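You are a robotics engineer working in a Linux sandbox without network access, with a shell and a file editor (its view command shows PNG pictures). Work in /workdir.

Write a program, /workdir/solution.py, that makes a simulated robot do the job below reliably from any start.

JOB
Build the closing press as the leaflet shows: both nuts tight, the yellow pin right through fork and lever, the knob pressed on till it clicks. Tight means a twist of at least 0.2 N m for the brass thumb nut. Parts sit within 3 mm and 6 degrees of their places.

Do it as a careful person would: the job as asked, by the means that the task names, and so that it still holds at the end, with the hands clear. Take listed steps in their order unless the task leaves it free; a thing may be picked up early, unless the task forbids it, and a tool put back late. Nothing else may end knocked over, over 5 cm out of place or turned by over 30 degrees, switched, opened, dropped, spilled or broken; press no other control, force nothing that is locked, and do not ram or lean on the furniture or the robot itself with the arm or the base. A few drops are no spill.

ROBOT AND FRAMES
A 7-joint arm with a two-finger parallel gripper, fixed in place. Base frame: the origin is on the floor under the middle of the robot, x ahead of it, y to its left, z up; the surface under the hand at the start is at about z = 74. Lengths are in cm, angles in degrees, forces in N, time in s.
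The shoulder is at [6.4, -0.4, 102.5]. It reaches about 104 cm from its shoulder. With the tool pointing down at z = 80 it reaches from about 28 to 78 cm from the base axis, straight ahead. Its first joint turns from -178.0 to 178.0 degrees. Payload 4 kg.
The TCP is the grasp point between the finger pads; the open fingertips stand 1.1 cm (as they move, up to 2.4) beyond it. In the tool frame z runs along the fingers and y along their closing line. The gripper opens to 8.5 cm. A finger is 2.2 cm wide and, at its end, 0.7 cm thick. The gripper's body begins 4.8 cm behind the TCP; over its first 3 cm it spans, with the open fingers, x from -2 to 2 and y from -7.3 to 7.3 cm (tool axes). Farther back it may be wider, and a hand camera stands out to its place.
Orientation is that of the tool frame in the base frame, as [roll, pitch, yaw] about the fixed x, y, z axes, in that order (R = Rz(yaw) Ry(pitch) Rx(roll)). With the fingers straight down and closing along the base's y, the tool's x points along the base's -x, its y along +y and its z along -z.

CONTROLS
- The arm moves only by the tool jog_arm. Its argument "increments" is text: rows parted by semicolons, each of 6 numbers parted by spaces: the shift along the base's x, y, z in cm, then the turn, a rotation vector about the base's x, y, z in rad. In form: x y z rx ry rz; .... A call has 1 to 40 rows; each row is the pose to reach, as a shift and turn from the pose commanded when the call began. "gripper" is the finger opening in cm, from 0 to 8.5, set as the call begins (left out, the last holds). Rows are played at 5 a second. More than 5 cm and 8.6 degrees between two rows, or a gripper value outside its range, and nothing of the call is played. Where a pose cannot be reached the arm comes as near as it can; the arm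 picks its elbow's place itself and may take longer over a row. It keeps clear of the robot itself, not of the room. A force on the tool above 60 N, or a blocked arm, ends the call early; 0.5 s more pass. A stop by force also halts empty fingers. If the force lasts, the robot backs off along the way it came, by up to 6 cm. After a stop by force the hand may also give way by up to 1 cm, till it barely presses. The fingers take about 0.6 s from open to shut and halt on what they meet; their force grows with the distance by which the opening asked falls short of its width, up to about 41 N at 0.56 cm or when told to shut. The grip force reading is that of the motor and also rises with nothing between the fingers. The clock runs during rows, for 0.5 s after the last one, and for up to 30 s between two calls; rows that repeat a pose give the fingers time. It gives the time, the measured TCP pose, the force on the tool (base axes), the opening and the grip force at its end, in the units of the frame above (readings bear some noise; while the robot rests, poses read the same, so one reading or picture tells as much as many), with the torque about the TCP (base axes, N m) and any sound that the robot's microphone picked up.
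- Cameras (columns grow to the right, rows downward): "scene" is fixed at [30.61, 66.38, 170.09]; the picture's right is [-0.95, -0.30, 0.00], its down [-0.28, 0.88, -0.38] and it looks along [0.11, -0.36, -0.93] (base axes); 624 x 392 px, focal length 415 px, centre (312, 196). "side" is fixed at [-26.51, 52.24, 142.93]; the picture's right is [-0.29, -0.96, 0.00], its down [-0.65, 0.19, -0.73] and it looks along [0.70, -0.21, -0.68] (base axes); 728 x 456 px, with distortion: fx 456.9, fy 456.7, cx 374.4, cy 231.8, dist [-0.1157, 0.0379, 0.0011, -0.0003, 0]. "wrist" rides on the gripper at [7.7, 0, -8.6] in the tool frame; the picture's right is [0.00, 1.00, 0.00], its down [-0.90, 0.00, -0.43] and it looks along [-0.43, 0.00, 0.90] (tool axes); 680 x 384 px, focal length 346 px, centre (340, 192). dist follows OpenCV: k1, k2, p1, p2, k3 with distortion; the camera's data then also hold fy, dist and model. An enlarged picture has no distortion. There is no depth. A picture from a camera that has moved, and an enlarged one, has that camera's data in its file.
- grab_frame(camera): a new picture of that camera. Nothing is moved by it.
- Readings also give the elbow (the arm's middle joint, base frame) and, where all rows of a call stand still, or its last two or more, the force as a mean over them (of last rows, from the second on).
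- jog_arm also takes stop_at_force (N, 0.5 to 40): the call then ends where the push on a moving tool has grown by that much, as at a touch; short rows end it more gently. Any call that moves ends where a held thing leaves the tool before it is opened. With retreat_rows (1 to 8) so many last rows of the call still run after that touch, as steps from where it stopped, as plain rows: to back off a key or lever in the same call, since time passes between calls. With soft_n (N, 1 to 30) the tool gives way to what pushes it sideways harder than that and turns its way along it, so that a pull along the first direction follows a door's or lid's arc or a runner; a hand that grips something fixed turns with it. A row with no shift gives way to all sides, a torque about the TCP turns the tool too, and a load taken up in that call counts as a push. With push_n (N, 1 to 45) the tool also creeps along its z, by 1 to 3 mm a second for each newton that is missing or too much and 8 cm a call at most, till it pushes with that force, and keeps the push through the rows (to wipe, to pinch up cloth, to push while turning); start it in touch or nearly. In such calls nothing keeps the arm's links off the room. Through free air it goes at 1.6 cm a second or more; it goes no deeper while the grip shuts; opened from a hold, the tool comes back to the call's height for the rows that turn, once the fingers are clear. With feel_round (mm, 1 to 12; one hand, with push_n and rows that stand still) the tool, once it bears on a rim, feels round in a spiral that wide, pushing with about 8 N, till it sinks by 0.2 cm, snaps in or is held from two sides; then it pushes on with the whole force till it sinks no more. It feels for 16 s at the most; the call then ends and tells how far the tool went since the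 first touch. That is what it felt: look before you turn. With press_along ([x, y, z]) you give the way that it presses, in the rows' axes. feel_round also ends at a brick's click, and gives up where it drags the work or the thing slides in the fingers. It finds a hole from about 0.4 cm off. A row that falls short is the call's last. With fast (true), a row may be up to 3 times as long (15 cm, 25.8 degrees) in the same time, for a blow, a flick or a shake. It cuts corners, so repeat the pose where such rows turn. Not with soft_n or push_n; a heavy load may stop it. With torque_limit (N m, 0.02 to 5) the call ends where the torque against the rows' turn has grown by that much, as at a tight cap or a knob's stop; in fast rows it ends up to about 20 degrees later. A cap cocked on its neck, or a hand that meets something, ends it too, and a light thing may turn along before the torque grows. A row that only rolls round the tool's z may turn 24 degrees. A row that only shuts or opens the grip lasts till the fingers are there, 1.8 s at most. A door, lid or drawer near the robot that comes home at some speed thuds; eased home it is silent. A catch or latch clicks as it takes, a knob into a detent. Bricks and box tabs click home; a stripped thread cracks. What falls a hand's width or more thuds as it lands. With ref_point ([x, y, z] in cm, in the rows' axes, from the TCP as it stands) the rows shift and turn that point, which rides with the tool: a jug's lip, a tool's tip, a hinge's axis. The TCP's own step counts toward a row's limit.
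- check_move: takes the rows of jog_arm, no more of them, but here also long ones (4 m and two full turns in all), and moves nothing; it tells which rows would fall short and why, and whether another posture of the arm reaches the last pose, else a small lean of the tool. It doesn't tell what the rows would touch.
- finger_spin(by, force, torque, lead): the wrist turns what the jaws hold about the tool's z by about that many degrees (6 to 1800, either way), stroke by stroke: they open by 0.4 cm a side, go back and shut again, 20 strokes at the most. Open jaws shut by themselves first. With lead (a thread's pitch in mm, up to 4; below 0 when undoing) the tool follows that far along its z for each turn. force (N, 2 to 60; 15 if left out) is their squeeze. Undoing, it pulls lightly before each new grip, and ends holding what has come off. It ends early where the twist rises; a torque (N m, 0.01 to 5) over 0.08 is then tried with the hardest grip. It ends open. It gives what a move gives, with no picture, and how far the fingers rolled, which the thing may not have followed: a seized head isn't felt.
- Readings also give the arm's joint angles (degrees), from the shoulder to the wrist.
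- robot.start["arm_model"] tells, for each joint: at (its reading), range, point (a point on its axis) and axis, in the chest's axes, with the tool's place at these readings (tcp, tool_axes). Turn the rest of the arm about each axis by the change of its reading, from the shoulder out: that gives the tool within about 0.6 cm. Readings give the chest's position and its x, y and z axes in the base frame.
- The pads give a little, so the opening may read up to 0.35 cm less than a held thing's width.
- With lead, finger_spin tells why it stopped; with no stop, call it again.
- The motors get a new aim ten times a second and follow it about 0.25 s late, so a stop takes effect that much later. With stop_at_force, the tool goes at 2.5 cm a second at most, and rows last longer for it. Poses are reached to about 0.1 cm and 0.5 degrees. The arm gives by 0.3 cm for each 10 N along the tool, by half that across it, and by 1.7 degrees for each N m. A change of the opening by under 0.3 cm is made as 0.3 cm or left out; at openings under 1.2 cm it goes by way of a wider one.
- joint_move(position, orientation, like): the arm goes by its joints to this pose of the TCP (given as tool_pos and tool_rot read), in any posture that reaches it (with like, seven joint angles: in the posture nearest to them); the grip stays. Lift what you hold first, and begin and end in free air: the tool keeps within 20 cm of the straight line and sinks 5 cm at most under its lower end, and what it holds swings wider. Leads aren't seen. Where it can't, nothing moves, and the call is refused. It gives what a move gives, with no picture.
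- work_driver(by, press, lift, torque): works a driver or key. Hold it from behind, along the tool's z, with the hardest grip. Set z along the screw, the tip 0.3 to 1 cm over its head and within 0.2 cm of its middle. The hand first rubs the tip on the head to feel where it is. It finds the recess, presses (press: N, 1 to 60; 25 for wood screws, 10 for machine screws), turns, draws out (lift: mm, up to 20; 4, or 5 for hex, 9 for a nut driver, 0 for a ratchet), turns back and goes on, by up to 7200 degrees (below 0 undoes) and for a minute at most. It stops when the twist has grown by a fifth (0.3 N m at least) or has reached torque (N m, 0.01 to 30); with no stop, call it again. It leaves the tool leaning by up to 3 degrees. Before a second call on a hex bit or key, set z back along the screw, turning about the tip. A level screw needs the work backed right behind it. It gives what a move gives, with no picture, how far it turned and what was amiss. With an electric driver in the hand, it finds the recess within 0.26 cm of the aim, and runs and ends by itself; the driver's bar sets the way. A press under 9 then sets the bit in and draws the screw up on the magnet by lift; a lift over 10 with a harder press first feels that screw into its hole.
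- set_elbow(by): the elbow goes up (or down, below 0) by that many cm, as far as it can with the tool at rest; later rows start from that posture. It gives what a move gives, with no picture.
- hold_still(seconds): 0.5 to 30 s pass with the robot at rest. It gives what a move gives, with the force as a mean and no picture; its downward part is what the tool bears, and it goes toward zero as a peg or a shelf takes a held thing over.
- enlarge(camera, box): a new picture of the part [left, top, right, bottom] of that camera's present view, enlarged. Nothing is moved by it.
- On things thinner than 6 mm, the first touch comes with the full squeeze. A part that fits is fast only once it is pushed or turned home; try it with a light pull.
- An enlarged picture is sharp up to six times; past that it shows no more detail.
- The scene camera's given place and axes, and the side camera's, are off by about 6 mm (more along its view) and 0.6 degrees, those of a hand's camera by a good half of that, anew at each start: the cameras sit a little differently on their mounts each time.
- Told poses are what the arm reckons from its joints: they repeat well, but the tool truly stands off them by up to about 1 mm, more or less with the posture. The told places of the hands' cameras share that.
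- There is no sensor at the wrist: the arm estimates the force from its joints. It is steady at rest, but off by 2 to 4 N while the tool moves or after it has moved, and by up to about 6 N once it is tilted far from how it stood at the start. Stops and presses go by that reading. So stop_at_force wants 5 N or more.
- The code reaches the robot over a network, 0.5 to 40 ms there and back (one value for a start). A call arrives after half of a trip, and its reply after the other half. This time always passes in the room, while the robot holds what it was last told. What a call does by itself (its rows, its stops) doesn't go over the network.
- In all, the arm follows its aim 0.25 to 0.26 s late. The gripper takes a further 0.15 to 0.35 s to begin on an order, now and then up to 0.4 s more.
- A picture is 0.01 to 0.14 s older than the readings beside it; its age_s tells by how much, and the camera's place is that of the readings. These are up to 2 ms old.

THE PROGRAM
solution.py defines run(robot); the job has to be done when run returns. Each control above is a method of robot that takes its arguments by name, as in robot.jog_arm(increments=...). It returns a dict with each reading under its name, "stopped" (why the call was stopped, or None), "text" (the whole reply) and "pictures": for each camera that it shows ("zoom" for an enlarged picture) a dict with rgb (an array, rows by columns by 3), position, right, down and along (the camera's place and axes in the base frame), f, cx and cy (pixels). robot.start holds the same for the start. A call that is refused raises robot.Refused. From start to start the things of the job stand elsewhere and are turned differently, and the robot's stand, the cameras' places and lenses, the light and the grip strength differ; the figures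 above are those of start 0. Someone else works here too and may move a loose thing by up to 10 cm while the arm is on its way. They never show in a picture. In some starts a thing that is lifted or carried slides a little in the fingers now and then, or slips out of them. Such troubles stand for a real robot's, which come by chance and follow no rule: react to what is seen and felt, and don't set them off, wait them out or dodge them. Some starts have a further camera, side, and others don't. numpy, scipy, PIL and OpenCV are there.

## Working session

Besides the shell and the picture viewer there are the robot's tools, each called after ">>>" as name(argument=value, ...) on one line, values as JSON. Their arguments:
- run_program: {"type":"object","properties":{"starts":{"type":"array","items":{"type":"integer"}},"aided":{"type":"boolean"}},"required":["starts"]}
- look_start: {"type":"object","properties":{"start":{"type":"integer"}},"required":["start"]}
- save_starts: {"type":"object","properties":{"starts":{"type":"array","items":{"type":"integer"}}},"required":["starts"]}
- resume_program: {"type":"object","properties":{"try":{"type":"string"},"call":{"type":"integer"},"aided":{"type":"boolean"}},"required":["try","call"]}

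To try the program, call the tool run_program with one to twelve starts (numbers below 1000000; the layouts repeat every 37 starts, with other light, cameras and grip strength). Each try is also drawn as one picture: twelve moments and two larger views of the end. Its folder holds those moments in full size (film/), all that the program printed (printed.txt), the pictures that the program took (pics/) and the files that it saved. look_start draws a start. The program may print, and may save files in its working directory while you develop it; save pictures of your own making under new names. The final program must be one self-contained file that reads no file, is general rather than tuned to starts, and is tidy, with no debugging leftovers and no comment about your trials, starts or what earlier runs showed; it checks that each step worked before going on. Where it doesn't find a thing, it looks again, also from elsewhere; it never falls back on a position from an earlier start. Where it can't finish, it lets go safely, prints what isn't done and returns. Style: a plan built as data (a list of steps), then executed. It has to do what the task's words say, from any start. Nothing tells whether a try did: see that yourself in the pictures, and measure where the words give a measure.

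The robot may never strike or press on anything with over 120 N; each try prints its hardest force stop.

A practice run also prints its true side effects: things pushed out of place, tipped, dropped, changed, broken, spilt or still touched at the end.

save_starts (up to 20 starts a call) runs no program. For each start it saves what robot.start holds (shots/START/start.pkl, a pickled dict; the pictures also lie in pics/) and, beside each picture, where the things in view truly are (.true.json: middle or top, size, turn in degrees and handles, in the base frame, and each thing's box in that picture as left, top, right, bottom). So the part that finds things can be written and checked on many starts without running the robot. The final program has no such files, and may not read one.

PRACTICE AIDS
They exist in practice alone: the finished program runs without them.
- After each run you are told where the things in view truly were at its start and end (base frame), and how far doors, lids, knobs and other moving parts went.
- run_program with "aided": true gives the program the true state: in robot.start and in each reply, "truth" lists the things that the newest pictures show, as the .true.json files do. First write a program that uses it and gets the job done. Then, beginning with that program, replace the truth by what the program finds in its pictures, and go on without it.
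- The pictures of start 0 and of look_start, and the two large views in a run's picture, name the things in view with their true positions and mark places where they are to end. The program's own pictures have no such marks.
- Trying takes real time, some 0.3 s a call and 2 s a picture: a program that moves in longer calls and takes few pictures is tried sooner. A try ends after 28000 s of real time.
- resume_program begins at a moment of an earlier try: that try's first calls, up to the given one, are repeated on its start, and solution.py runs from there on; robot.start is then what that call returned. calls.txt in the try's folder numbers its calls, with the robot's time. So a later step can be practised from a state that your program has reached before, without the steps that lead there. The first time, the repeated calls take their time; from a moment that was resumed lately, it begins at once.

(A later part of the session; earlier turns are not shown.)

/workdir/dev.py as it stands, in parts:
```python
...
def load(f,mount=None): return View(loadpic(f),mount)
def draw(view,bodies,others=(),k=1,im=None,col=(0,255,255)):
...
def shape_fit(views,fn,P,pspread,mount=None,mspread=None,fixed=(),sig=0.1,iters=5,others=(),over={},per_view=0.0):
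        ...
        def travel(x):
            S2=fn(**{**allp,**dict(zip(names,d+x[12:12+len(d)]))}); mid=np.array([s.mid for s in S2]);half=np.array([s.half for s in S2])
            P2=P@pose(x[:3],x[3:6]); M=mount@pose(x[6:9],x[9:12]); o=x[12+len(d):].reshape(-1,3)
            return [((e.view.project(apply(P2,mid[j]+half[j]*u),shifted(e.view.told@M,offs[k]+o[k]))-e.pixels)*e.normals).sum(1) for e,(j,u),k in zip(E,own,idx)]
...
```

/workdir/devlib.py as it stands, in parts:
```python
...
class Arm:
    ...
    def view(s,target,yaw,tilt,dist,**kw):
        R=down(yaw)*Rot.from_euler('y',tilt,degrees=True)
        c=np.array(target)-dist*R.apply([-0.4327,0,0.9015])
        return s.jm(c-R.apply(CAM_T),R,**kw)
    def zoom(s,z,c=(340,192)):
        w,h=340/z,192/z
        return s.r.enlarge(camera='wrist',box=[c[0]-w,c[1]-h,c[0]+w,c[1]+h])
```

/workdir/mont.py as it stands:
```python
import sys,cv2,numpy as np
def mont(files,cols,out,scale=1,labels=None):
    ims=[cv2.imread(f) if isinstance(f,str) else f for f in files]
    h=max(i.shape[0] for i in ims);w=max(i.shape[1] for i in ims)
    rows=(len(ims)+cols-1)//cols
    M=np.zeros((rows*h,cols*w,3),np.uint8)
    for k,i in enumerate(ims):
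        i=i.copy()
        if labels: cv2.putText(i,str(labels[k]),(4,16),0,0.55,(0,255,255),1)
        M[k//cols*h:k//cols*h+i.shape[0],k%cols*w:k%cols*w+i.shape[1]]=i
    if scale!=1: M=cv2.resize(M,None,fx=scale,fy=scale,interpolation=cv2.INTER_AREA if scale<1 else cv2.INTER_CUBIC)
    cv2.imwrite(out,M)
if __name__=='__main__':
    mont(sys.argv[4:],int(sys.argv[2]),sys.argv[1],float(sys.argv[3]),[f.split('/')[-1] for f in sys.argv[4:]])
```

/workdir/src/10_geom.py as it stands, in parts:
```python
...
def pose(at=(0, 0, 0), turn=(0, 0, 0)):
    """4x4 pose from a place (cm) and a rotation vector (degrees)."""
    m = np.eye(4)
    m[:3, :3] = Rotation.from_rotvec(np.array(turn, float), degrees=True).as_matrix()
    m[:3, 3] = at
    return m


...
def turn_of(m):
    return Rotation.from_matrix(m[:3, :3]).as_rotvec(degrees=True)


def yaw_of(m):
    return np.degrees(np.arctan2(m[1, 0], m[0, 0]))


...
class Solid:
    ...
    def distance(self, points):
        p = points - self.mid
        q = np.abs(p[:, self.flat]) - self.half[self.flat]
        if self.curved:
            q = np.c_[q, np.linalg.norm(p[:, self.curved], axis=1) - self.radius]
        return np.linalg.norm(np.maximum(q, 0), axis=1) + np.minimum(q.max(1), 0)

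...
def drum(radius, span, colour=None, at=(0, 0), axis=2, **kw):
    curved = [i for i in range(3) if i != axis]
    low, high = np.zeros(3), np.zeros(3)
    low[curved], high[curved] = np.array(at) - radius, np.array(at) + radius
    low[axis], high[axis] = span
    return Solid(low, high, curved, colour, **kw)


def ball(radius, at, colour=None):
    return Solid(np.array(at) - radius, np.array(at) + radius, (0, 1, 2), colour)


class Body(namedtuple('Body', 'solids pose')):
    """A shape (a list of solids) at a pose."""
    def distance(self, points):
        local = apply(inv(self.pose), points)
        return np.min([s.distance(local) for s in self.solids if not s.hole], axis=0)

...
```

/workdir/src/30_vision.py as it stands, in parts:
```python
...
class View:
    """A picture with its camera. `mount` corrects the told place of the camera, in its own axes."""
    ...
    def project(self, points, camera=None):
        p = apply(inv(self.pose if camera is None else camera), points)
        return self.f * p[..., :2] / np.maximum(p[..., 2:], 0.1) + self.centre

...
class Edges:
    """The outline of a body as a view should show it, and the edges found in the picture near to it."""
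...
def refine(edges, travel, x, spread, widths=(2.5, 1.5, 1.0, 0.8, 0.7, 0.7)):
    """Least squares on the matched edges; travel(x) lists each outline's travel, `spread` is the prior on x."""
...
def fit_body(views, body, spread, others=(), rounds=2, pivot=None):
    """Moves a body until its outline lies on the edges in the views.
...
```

View /workdir/v/a.png

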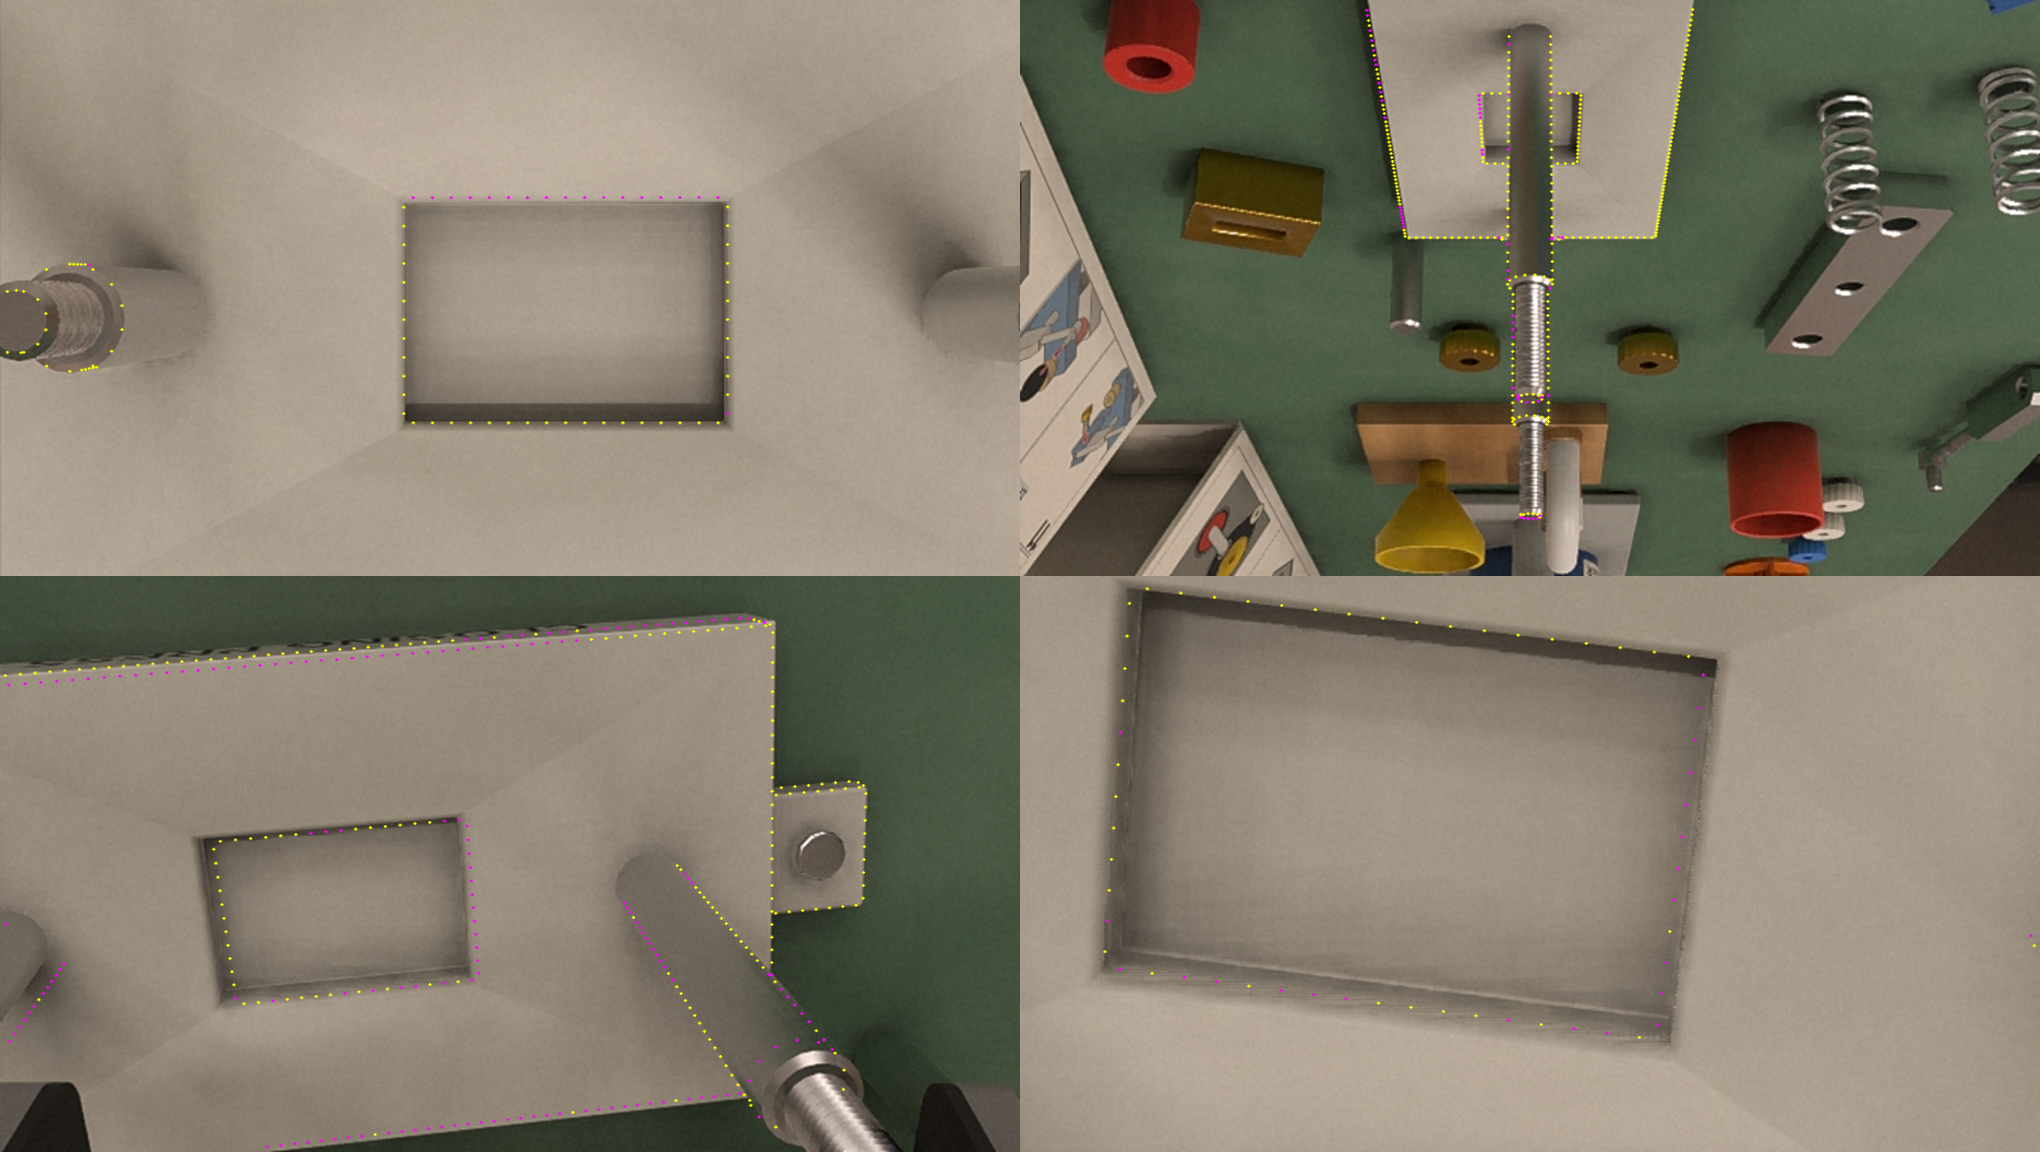

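```bash
cd /workdir; cat > m1.py <<'E'
from dev import *
fs=sorted(glob.glob('runs/006_start3/pics/*zoom.png'))
V=[load(f) for f in fs[:10]]+[load(f'runs/005_start3/pics/{k}_zoom.png') for k in ('012',)]
def base(L=7.8,W=4.5,H=1.5,tx=10,ty=1.2,th=0.5,px=5.5,ps=9.4,pt=12.6,pr=0.6,tr=0.29):
    s=[box(L,W,(0,H)),box((L,tx),ty,(0,th)),box((-tx,-L),ty,(0,th))]
    for x in (-px,px): s+=[drum(pr,(H,ps),at=(x,0)),drum(0.4,(ps,pt-.15),at=(x,0),drawn=False),drum(tr,(pt-.15,pt),at=(x,0))]
    return s
S,P,M=shape_fit(V[:8],base,pose((50.9,15.45,74),(0,0,-89.8)),(1,1,0,0,0,2),None,(.1,.1,.1,.1,.1,.1),iters=6,fixed=('px','L'))
S,P,M=shape_fit(V,base,P,(1,1,0,0,0,2),M,(.1,.1,.1,.1,.1,.1),iters=6,fixed=('px',))
S,P,M=shape_fit(V,base,P,(1,1,0.1,0,0,2),M,(.1,.1,.1,.1,.1,.1),iters=6,fixed=('px',))
np.save('mount3.npy',M); np.save('base3.npy',P)
for v in V:
    f=fit_body([v],Body(S,P),(.3,.3,.3,0,0,1)); print(f.pose[:3,3]-P[:3,3],round(yaw_of(f.pose),2),round(f.score,2))
E
time python3 m1.py
```

```text
{'W': 4.519, 'H': 1.625, 'tx': 9.995, 'ty': 1.196, 'th': 0.614, 'ps': 9.489, 'pt': 12.757, 'pr': 0.586, 'tr': 0.297}
 pose [50.903 15.444 74.   ] [ -0.      0.    -89.355] mount [ 0.065 -0.109 -0.009] [-0.003 -0.204 -0.503]
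{'L': 7.816, 'W': 4.524, 'H': 1.644, 'tx': 10.003, 'ty': 1.188, 'th': 0.636, 'ps': 9.532, 'pt': 12.785, 'pr': 0.587, 'tr': 0.287}
 pose [50.891 15.448 74.   ] [ -0.      0.    -90.194] mount [ 0.424 -0.139 -0.074] [-0.058 -0.767  0.194]
{'L': 7.821, 'W': 4.53, 'H': 1.522, 'tx': 9.99, 'ty': 1.188, 'th': 0.504, 'ps': 9.418, 'pt': 12.673, 'pr': 0.585, 'tr': 0.287}
 pose [50.89  15.444 74.131] [ -0.      0.    -90.247] mount [ 0.454 -0.154 -0.108] [-0.094 -0.81   0.248]
[-0.027 -0.005 -0.002] -90.16 0.93
[0.02  0.01  0.073] -90.31 0.94
[0.003 0.01  0.055] -90.3 0.91
[0.031 0.005 0.049] -90.2 0.96
[0.016 0.    0.042] -90.24 0.91
[0.019 0.018 0.086] -90.29 0.94
[-0.023 -0.064 -0.009] -90.18 0.96
[-0.001  0.05   0.024] -90.09 0.98
[-0.044 -0.019 -0.049] -90.2 0.85
[-0.008  0.074 -0.007] -90.17 0.94
[ 0.006  0.015 -0.063] -90.55 0.77
real	0m7.582s
user	0m11.536s
sys	0m0.258s
```

```bash
cd /workdir; cat > m2.py <<'E'
from dev import *
C=[]
for i in range(37):
    d=pickle.load(open(f'shots/{i}/start.pkl','rb'))
    T=pose(d['tool_pos']); T[:3,:3]=np.array(d['arm_model']['tool_axes']).T
    c=inv(T)@View(d['pictures']['wrist']).told
    C.append(np.r_[c[:3,3],turn_of(c)])
C=np.array(C); print(C.mean(0),C.std(0))
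CAM=pose(C.mean(0)[:3],C.mean(0)[3:]); print(CAM); np.save('cam.npy',CAM)
def tip(w): return 2.39-0.985*(5.715-np.sqrt(5.715**2-(w/2-0.55)**2))
ims=[]
for k,w in zip(('029','031','034','036','038'),(8.52,6,3.99,2.01,0)):
    v=load(f'runs/007_start3/pics/{k}_zoom.png'); v.told=v.pose=CAM
    S=[box(1.1,(w/2,w/2+.65),(tip(w)-3.75,tip(w))),box(1.1,(-w/2-.65,-w/2),(tip(w)-3.75,tip(w)))]
    v.rgb=(255*(v.rgb/255.)**0.6).astype(np.uint8)
    f=fit_body([v],Body(S,np.eye(4)),(.3,.3,.3,0,0,1)); print(w,f.pose[:3,3],turn_of(f.pose),f.score)
    ims.append(draw(v,[Body(S,f.pose)],k=3)[450:1150])
mont([ims[0],ims[2]],1,'v/a.png')
E
time python3 m2.py
```

```text
[  7.681   0.001  -8.554 -19.97  -19.98   88.363] [0.017 0.015 0.017 0.063 0.046 0.053]
[[ 0.    -0.903 -0.43   7.681]
 [ 1.     0.    -0.     0.001]
 [ 0.    -0.43   0.903 -8.554]
 [ 0.     0.     0.     1.   ]]
8.52 [-0.119 -0.096 -0.108] [ 0.     0.    -0.003] 0.776085892029539
6 [-0.09  -0.102 -0.138] [ 0.     0.    -0.102] 0.7740032647698465
3.99 [-0.054 -0.103 -0.177] [ 0.     0.    -0.219] 0.780577479364501
2.01 [-0.048 -0.101 -0.188] [ 0.     0.    -0.285] 0.7868238223894785
0 [-0.22   0.424 -0.335] [0.    0.    1.538] 0.5857748805742542
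real	0m1.190s
user	0m1.644s
sys	0m0.187s
```

View /workdir/v/a.png

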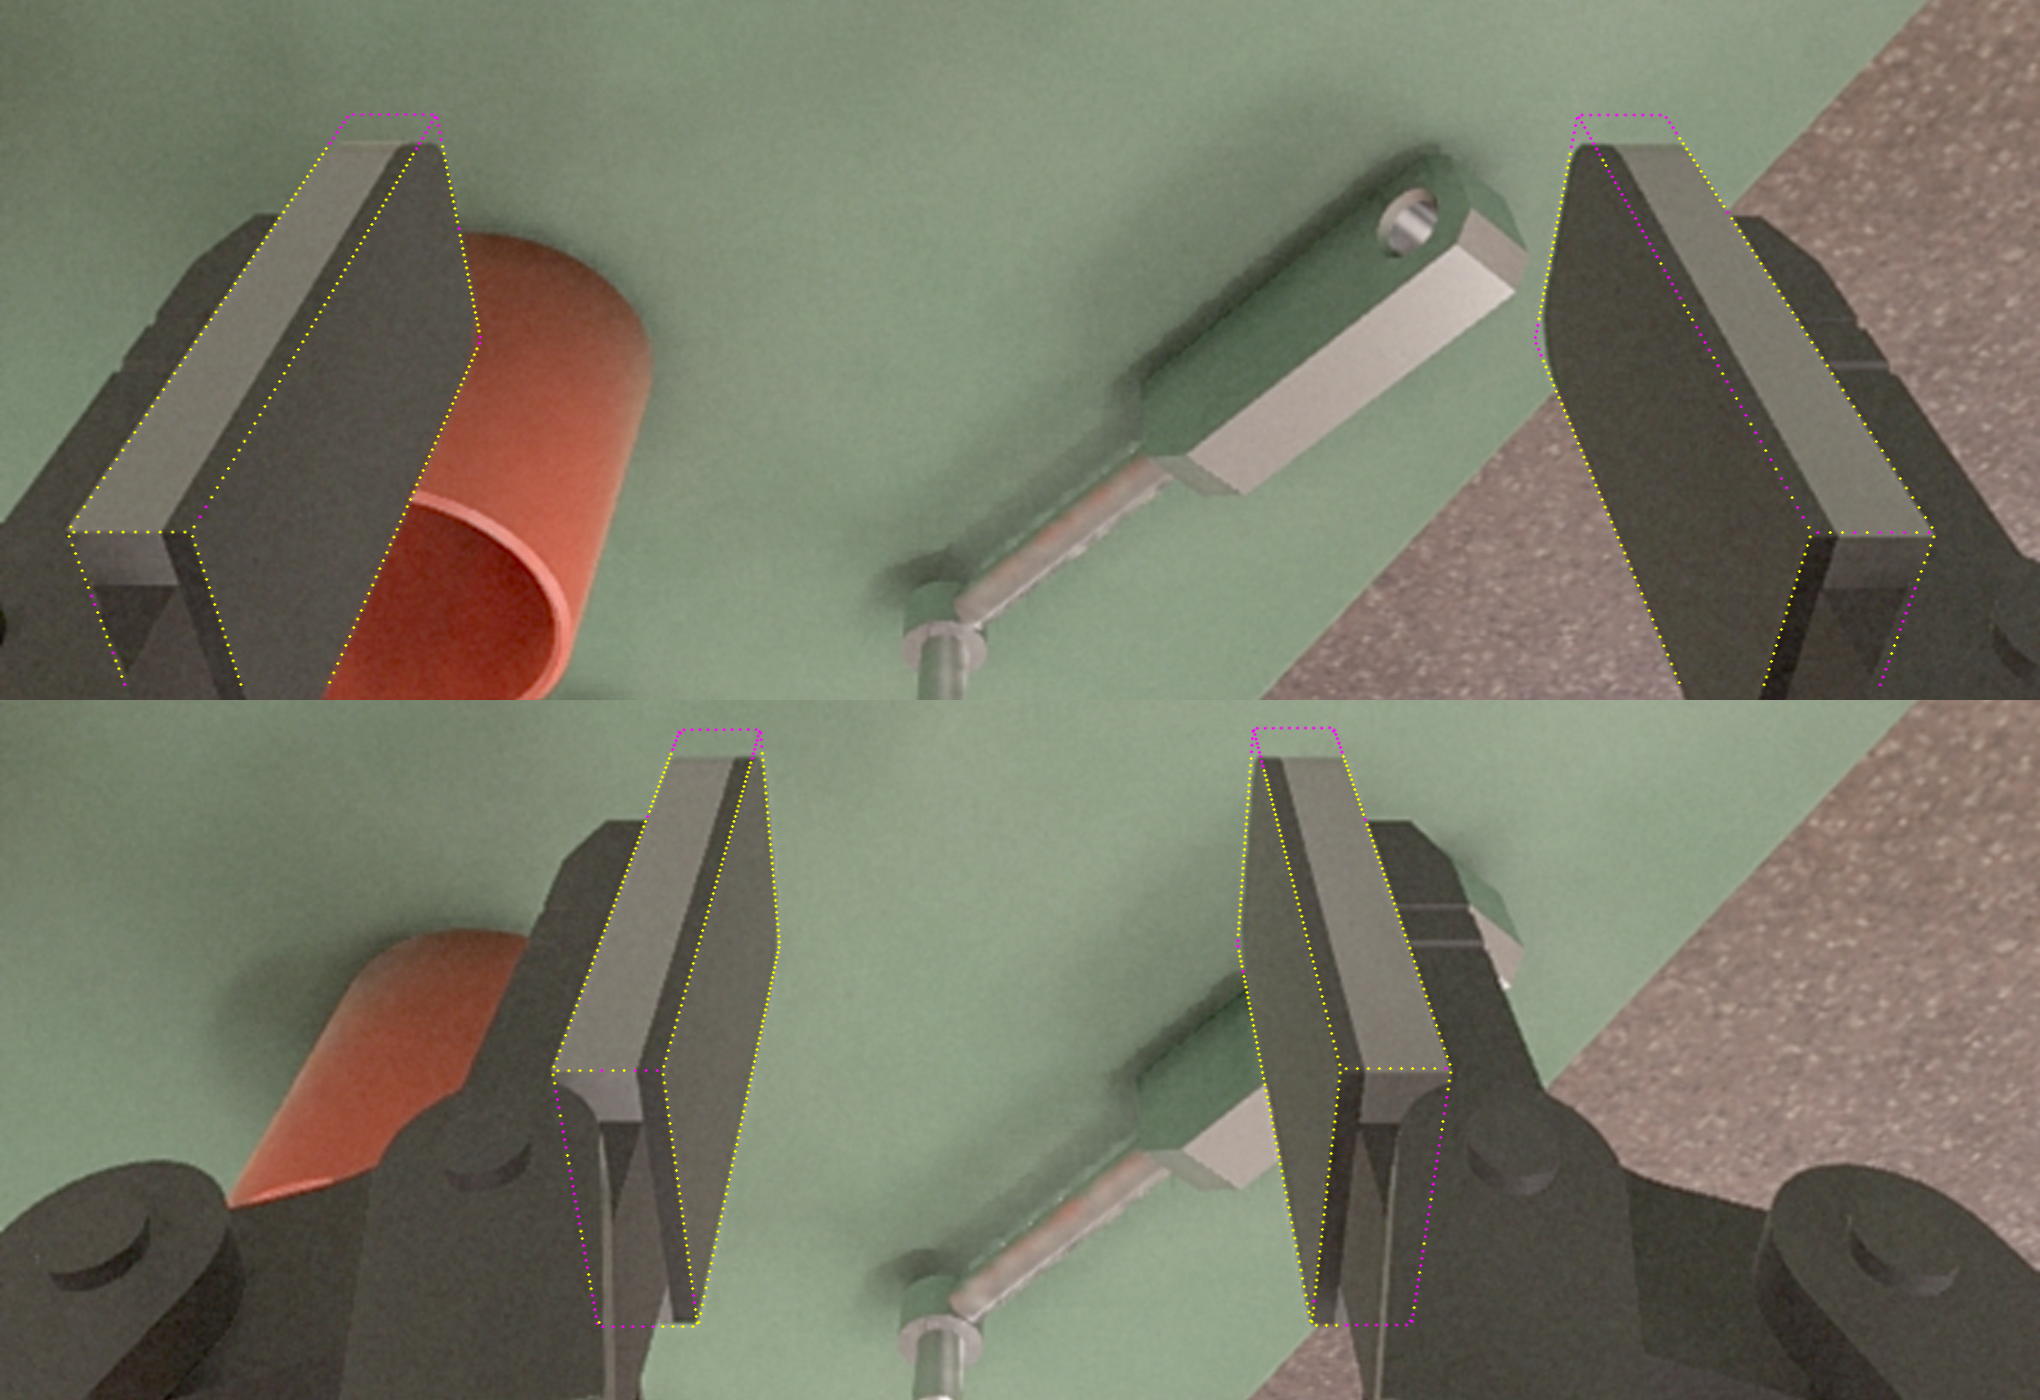

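```bash
cd /workdir; cat > m3.py <<'E'
from dev import *
CAM=np.load('cam.npy')
def tip(w): return 2.39-0.985*(5.715-np.sqrt(5.715**2-(w/2-0.55)**2))
def pads(w,r=0.4,hx=1.1,th=.65,ln=3.75,dz=0,dw=0):
    S=[];t=tip(w)+dz
    for y in ((w/2+dw,w/2+dw+th),(-w/2-dw-th,-w/2-dw)):
        S+=[box(hx,y,(t-ln,t-r)),box(hx-r,y,(t-r,t))]+[drum(r,y,at=(x,t-r),axis=1) for x in (r-hx,hx-r)]
    return S
def base(L=7.8,W=4.5,H=1.6,tx=10,ty=1.2,th=0.6,px=5.5,ps=9.5,pt=12.75,pr=0.59,tr=0.29):
    s=[box(L,W,(0,H)),box((L,tx),ty,(0,th)),box((-tx,-L),ty,(0,th))]
    for x in (-px,px): s+=[drum(pr,(H,ps),at=(x,0)),drum(0.4,(ps,pt-.15),at=(x,0),drawn=False),drum(tr,(pt-.15,pt),at=(x,0))]
    return s
fs=sorted(glob.glob('runs/006_start3/pics/*zoom.png'))
V=[load(f) for f in fs[:10]]
F=[]
for k,w in zip(('029','031','034','036'),(8.52,6,3.99,2.01)):
    v=load(f'runs/007_start3/pics/{k}_zoom.png'); v.told=v.pose=CAM; F.append((v,w))
M=pose((.15,-.1,-.1),(0,-.35,0));P=pose((50.9,15.45,74),(0,0,-90)); fp=np.array([.4,1.1,.65,3.75,0,0])
for it in range(5):
    for v in V+[f[0] for f in F]: v.pose=v.told@M
    S0=[pads(w,*fp) for v,w in F]
    E=[Edges(v,Body(base(),P),(),6) for v in V]; EF=[Edges(v,Body(s,np.eye(4)),(),6) for (v,w),s in zip(F,S0)]
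    own=[]
    for e,S in zip(EF,S0):
        j=np.array([np.abs(s.distance(e.points)) for s in S]).argmin(0); own.append((j,(e.points-np.array([s.mid for s in S])[j])/np.array([s.half for s in S])[j]))
    def tr(x):
        m=M@pose(x[:3],x[3:6]); p=P@pose(x[6:9],(0,0,x[9])); out=[e.travel(p,e.view.told@m) for e in E]
        for e,(v,w),(j,u) in zip(EF,F,own):
            S=pads(w,*(fp+x[10:])); pts=np.array([s.mid for s in S])[j]+np.array([s.half for s in S])[j]*u
            out.append(((v.project(pts,v.told@m)-e.pixels)*e.normals).sum(1))
        return out
    x=refine(E+EF,tr,np.zeros(16),np.array([.3]*6+[1,1,.3,1,.1,1e-4,.1,.1,1e-4,.05]))
    M=M@pose(x[:3],x[3:6]); P=P@pose(x[6:9],(0,0,x[9])); fp+=x[10:]
    print(M[:3,3],turn_of(M),P[:3,3],yaw_of(P),fp)
np.save('mount3.npy',M); np.save('base3.npy',P)
for v in V:
    v.pose=v.told@M
    f=fit_body([v],Body(base(),P),(.3,.3,.3,0,0,1)); print(f.pose[:3,3]-P[:3,3],round(yaw_of(f.pose),2),round(f.score,2))
for v,w in F:
    f=fit_body([v],Body(pads(w,*fp),np.eye(4)),(.3,.3,.3,0,0,1)); print(w,f.pose[:3,3],turn_of(f.pose),f.score)
shape_fit(V,base,P,(1,1,0.1,0,0,2),M,per_view=0.03)
E
time python3 m3.py
```

```text
[ 0.179 -0.195  0.028] [-0.142 -0.396  0.017] [50.894 15.453 74.043] -89.90868474340786 [0.517 1.1   0.659 3.591 0.    0.019]
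[ 0.182 -0.195  0.028] [-0.142 -0.402  0.039] [50.892 15.452 74.042] -89.92308958411166 [0.523 1.1   0.66  3.623 0.    0.018]
[ 0.183 -0.194  0.029] [-0.141 -0.403  0.039] [50.892 15.452 74.042] -89.92413538250747 [0.521 1.1   0.659 3.694 0.    0.018]
[ 0.182 -0.196  0.029] [-0.143 -0.402  0.036] [50.892 15.452 74.041] -89.92041966968797 [0.52  1.1   0.66  3.752 0.    0.018]
[ 0.182 -0.196  0.029] [-0.144 -0.402  0.036] [50.892 15.452 74.041] -89.92018345056297 [0.518 1.1   0.661 3.753 0.    0.018]
[-0.025 -0.011 -0.013] -89.92 0.92
[0.023 0.007 0.083] -89.93 0.92
[-0.004  0.03   0.024] -89.94 0.9
[0.02 0.   0.02] -89.95 0.96
[ 0.02  -0.008  0.047] -89.95 0.9
[0.018 0.018 0.12 ] -89.91 0.92
[-0.017 -0.078 -0.018] -89.85 0.96
[0.001 0.024 0.03 ] -89.87 0.98
[-0.008 -0.023  0.143] -89.91 0.95
[-0.074 -0.089  0.113] -89.71 0.9
8.52 [-0.009  0.     0.012] [ 0.     0.    -0.017] 0.8514827047414659
6 [ 0.005  0.    -0.007] [0.    0.    0.003] 0.8635542426983494
3.99 [ 0.019  0.    -0.025] [0.    0.    0.001] 0.8461884442996216
2.01 [-0.026 -0.001  0.027] [ 0.     0.    -0.031] 0.8483037560490914
{'L': 7.796, 'W': 4.512, 'H': 1.501, 'tx': 9.983, 'ty': 1.194, 'th': 0.489, 'px': 5.497, 'ps': 9.325, 'pt': 12.565, 'pr': 0.588, 'tr': 0.293}
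 pose [50.888 15.454 74.185] [ -0.     -0.    -89.893] mount [ 0.182 -0.196  0.029] [-0.144 -0.402  0.036]
[[ 0.027 -0.026 -0.002 -0.03  -0.025 -0.024  0.017 -0.008  0.005  0.065]
 [ 0.016  0.001 -0.024 -0.     0.006 -0.013  0.077 -0.026 -0.002 -0.035]
 [ 0.037 -0.037  0.014  0.01  -0.008 -0.05   0.048  0.019 -0.031 -0.014]]
real	0m3.728s
user	0m5.568s
sys	0m0.192s
```

```bash
cd /workdir; cat > m4.py <<'E'
from dev import *
M=np.load('mount3.npy')
def L5(*k): return [load(f'runs/005_start3/pics/{x:03d}_zoom.png',M) for x in k]
def L6(*k): return [load(f'runs/006_start3/pics/{x:03d}_zoom.png',M) for x in k]
def L7(*k): return [load(f'runs/007_start3/pics/{x:03d}_zoom.png',M) for x in k]
ims=[]
def go(name,V,fn,c,yaw,sp=(.3,.3,0,0,0,3),fixed=(),show=2,P=None):
    P=pose((c[0],c[1],74.05),(0,0,yaw)) if P is None else P
    f=fit_body(V[:1],Body(fn(),P),sp); print(name,round(f.score,2),end=' ')
    S,P,_=shape_fit(V,fn,f.pose,sp,M,fixed=fixed,per_view=0.02)
    for v in V[:show]: ims.append(draw(v,[Body(S,P)]))
def die(a=2.2,b=1.5,h=2.2,sa=1.25,sb=.43): return [box(a,b,(0,h)),box(sa,sb,(h-.8,h),hole=True)]
go('die',L6(75,46,9,28),die,(60.9,21.5),-21,show=1)
def ram(a=7,b=1.5,h=1.4,px=5.5,r=.72,r0=.6): return [box(a,b,(0,h))]+[drum(q,(.1,h),at=(x,0),hole=True) for x,q in ((-px,r),(0,r0),(px,r))]
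go('ram',L5(49,51),ram,(38.5,28.1),-98,show=1)
def punch(r=.5,h0=2.8,R=1.,h=3.8): return [drum(r,(0,h0)),drum(R,(h0,h))]
go('punch',L6(70,59)+L5(56),punch,(52.2,-9.1),0,(.3,.3,0,0,0,0),show=1)
def rod(r=.6,h=3.9,c=.1): return [drum(r,(0,h-c)),drum(r-c,(h-c,h))]
go('rod',L5(16)+L6(38,46),rod,(55.8,26.3),0,(.3,.3,0,0,0,0),show=1)
def spacer(r=1.3,h=2.1,q=.75): return [drum(r,(0,h)),drum(q,(.1,h),hole=True)]
go('spacer',L5(36,27)+L6(38),spacer,(62.1,11),0,(.3,.3,0,0,0,0),show=1)
def nut(r=1.3,h=1.5,q=.42,c=.8,h0=.5): return [drum(r,(h0,h)),drum(c,(0,h0)),drum(q,(.1,h),hole=True)]
go('nut',L5(44,46)+L6(80),nut,(45.9,36.1),0,(.3,.3,0,0,0,0),show=1)
def knob(r=1.4,z=1.1): return [ball(r,(0,0,z))]
go('knob',L5(38,41),knob,(27.9,20.4),0,(.3,.3,0,0,0,0),show=1)
def spring(r=.9,h=4.5,q=.7): return [drum(r,(0,h)),drum(q,(.1,h),hole=True)]
go('spring',L5(30,32),spring,(40.8,16.4),0,(.3,.3,0,0,0,0),show=2)
def bridge(a=7,b=1.8,h=1.4,px=5.5,r=.55,r0=.72,n=1.5,y0=2.8,y1=5.9,H=5,g=.7,xl=1.6,xr=1.5,yb=5.3):
    return [box(a,b,(0,h)),box(n,(b,y1),(0,h)),box((-xl,-g),(y0,y1),(h,H)),box((g,xr),(y0,y1),(h,H)),box(g,(yb,y1),(h,H-.3))]+[drum(q,(.1,h),at=(x,0),hole=True) for x,q in ((-px,r),(0,r0),(px,r))]
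go('bridge',L6(51,59),bridge,None,0,P=pose((37.5,.6,74.05),(0,0,-54))@pose((0,-2.05,0)))
def pin(r=.4,R=.7,l=2.6,hl=1.2,t=.3,tr=.2): return [drum(R,(0,hl),axis=0),drum(r,(-l+t,0),axis=0),drum(tr,(-l,-l+t),axis=0)]
go('pin',L5(25,27),pin,None,0,(.4,.4,.2,0,4,4),P=pose((62,5.3,74.6),(0,0,11))@pose(turn=(0,-8,0))@pose((.7,0,0)),show=2)
mont(ims,3,'v/a.png')
E
time python3 m4.py | grep -v '^ *\['
```

```text
die 0.9 {'a': 2.209, 'b': 1.497, 'h': 2.111, 'sa': 1.25, 'sb': 0.43}
 pose [60.812 21.455 74.05 ] [  0.     -0.    -20.841] mount [ 0.182 -0.196  0.029] [-0.144 -0.402  0.036]
ram 0.9 {'a': 7.019, 'b': 1.518, 'h': 1.41, 'px': 5.5, 'r': 0.72, 'r0': 0.6}
 pose [38.491 28.055 74.05 ] [ -0.     -0.    -98.105] mount [ 0.182 -0.196  0.029] [-0.144 -0.402  0.036]
punch 0.71 {'r': 0.482, 'h0': 2.733, 'R': 0.978, 'h': 3.71}
 pose [52.156 -9.068 74.05 ] [ 0.  0. -0.] mount [ 0.182 -0.196  0.029] [-0.144 -0.402  0.036]
rod 0.91 {'r': 0.599, 'h': 3.894, 'c': 0.104}
 pose [55.594 26.267 74.05 ] [-0. -0. -0.] mount [ 0.182 -0.196  0.029] [-0.144 -0.402  0.036]
spacer 0.72 {'r': 1.302, 'h': 2.033, 'q': 0.75}
 pose [62.082 11.048 74.05 ] [-0. -0. -0.] mount [ 0.182 -0.196  0.029] [-0.144 -0.402  0.036]
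nut 0.86 {'r': 1.281, 'h': 1.523, 'q': 0.425, 'c': 0.806, 'h0': 0.516}
 pose [45.834 36.083 74.05 ] [-0.  0.  0.] mount [ 0.182 -0.196  0.029] [-0.144 -0.402  0.036]
knob 0.87 {'r': 1.389, 'z': 1.05}
 pose [27.91  20.363 74.05 ] [ 0. -0.  0.] mount [ 0.182 -0.196  0.029] [-0.144 -0.402  0.036]
spring 0.66 {'r': 0.875, 'h': 4.393, 'q': 0.7}
 pose [40.706 16.382 74.05 ] [ 0. -0. -0.] mount [ 0.182 -0.196  0.029] [-0.144 -0.402  0.036]
bridge 0.78 {'a': 7.003, 'b': 1.819, 'h': 1.386, 'px': 5.5, 'r': 0.55, 'r0': 0.72, 'n': 1.485, 'y0': 2.648, 'y1': 5.9, 'H': 4.984, 'g': 0.63, 'xl': 1.53, 'xr': 1.414, 'yb': 5.316}
 pose [35.671 -0.651 74.05 ] [  0.      0.    -54.258] mount [ 0.182 -0.196  0.029] [-0.144 -0.402  0.036]
pin 0.66 {'r': 0.39, 'R': 0.707, 'l': 2.621, 'hl': 1.183, 't': 0.272, 'tr': 0.237}
 pose [62.685  5.349 74.642] [ 1.063 -7.039 10.726] mount [ 0.182 -0.196  0.029] [-0.144 -0.402  0.036]
real	0m3.016s
user	0m4.324s
sys	0m0.109s
```

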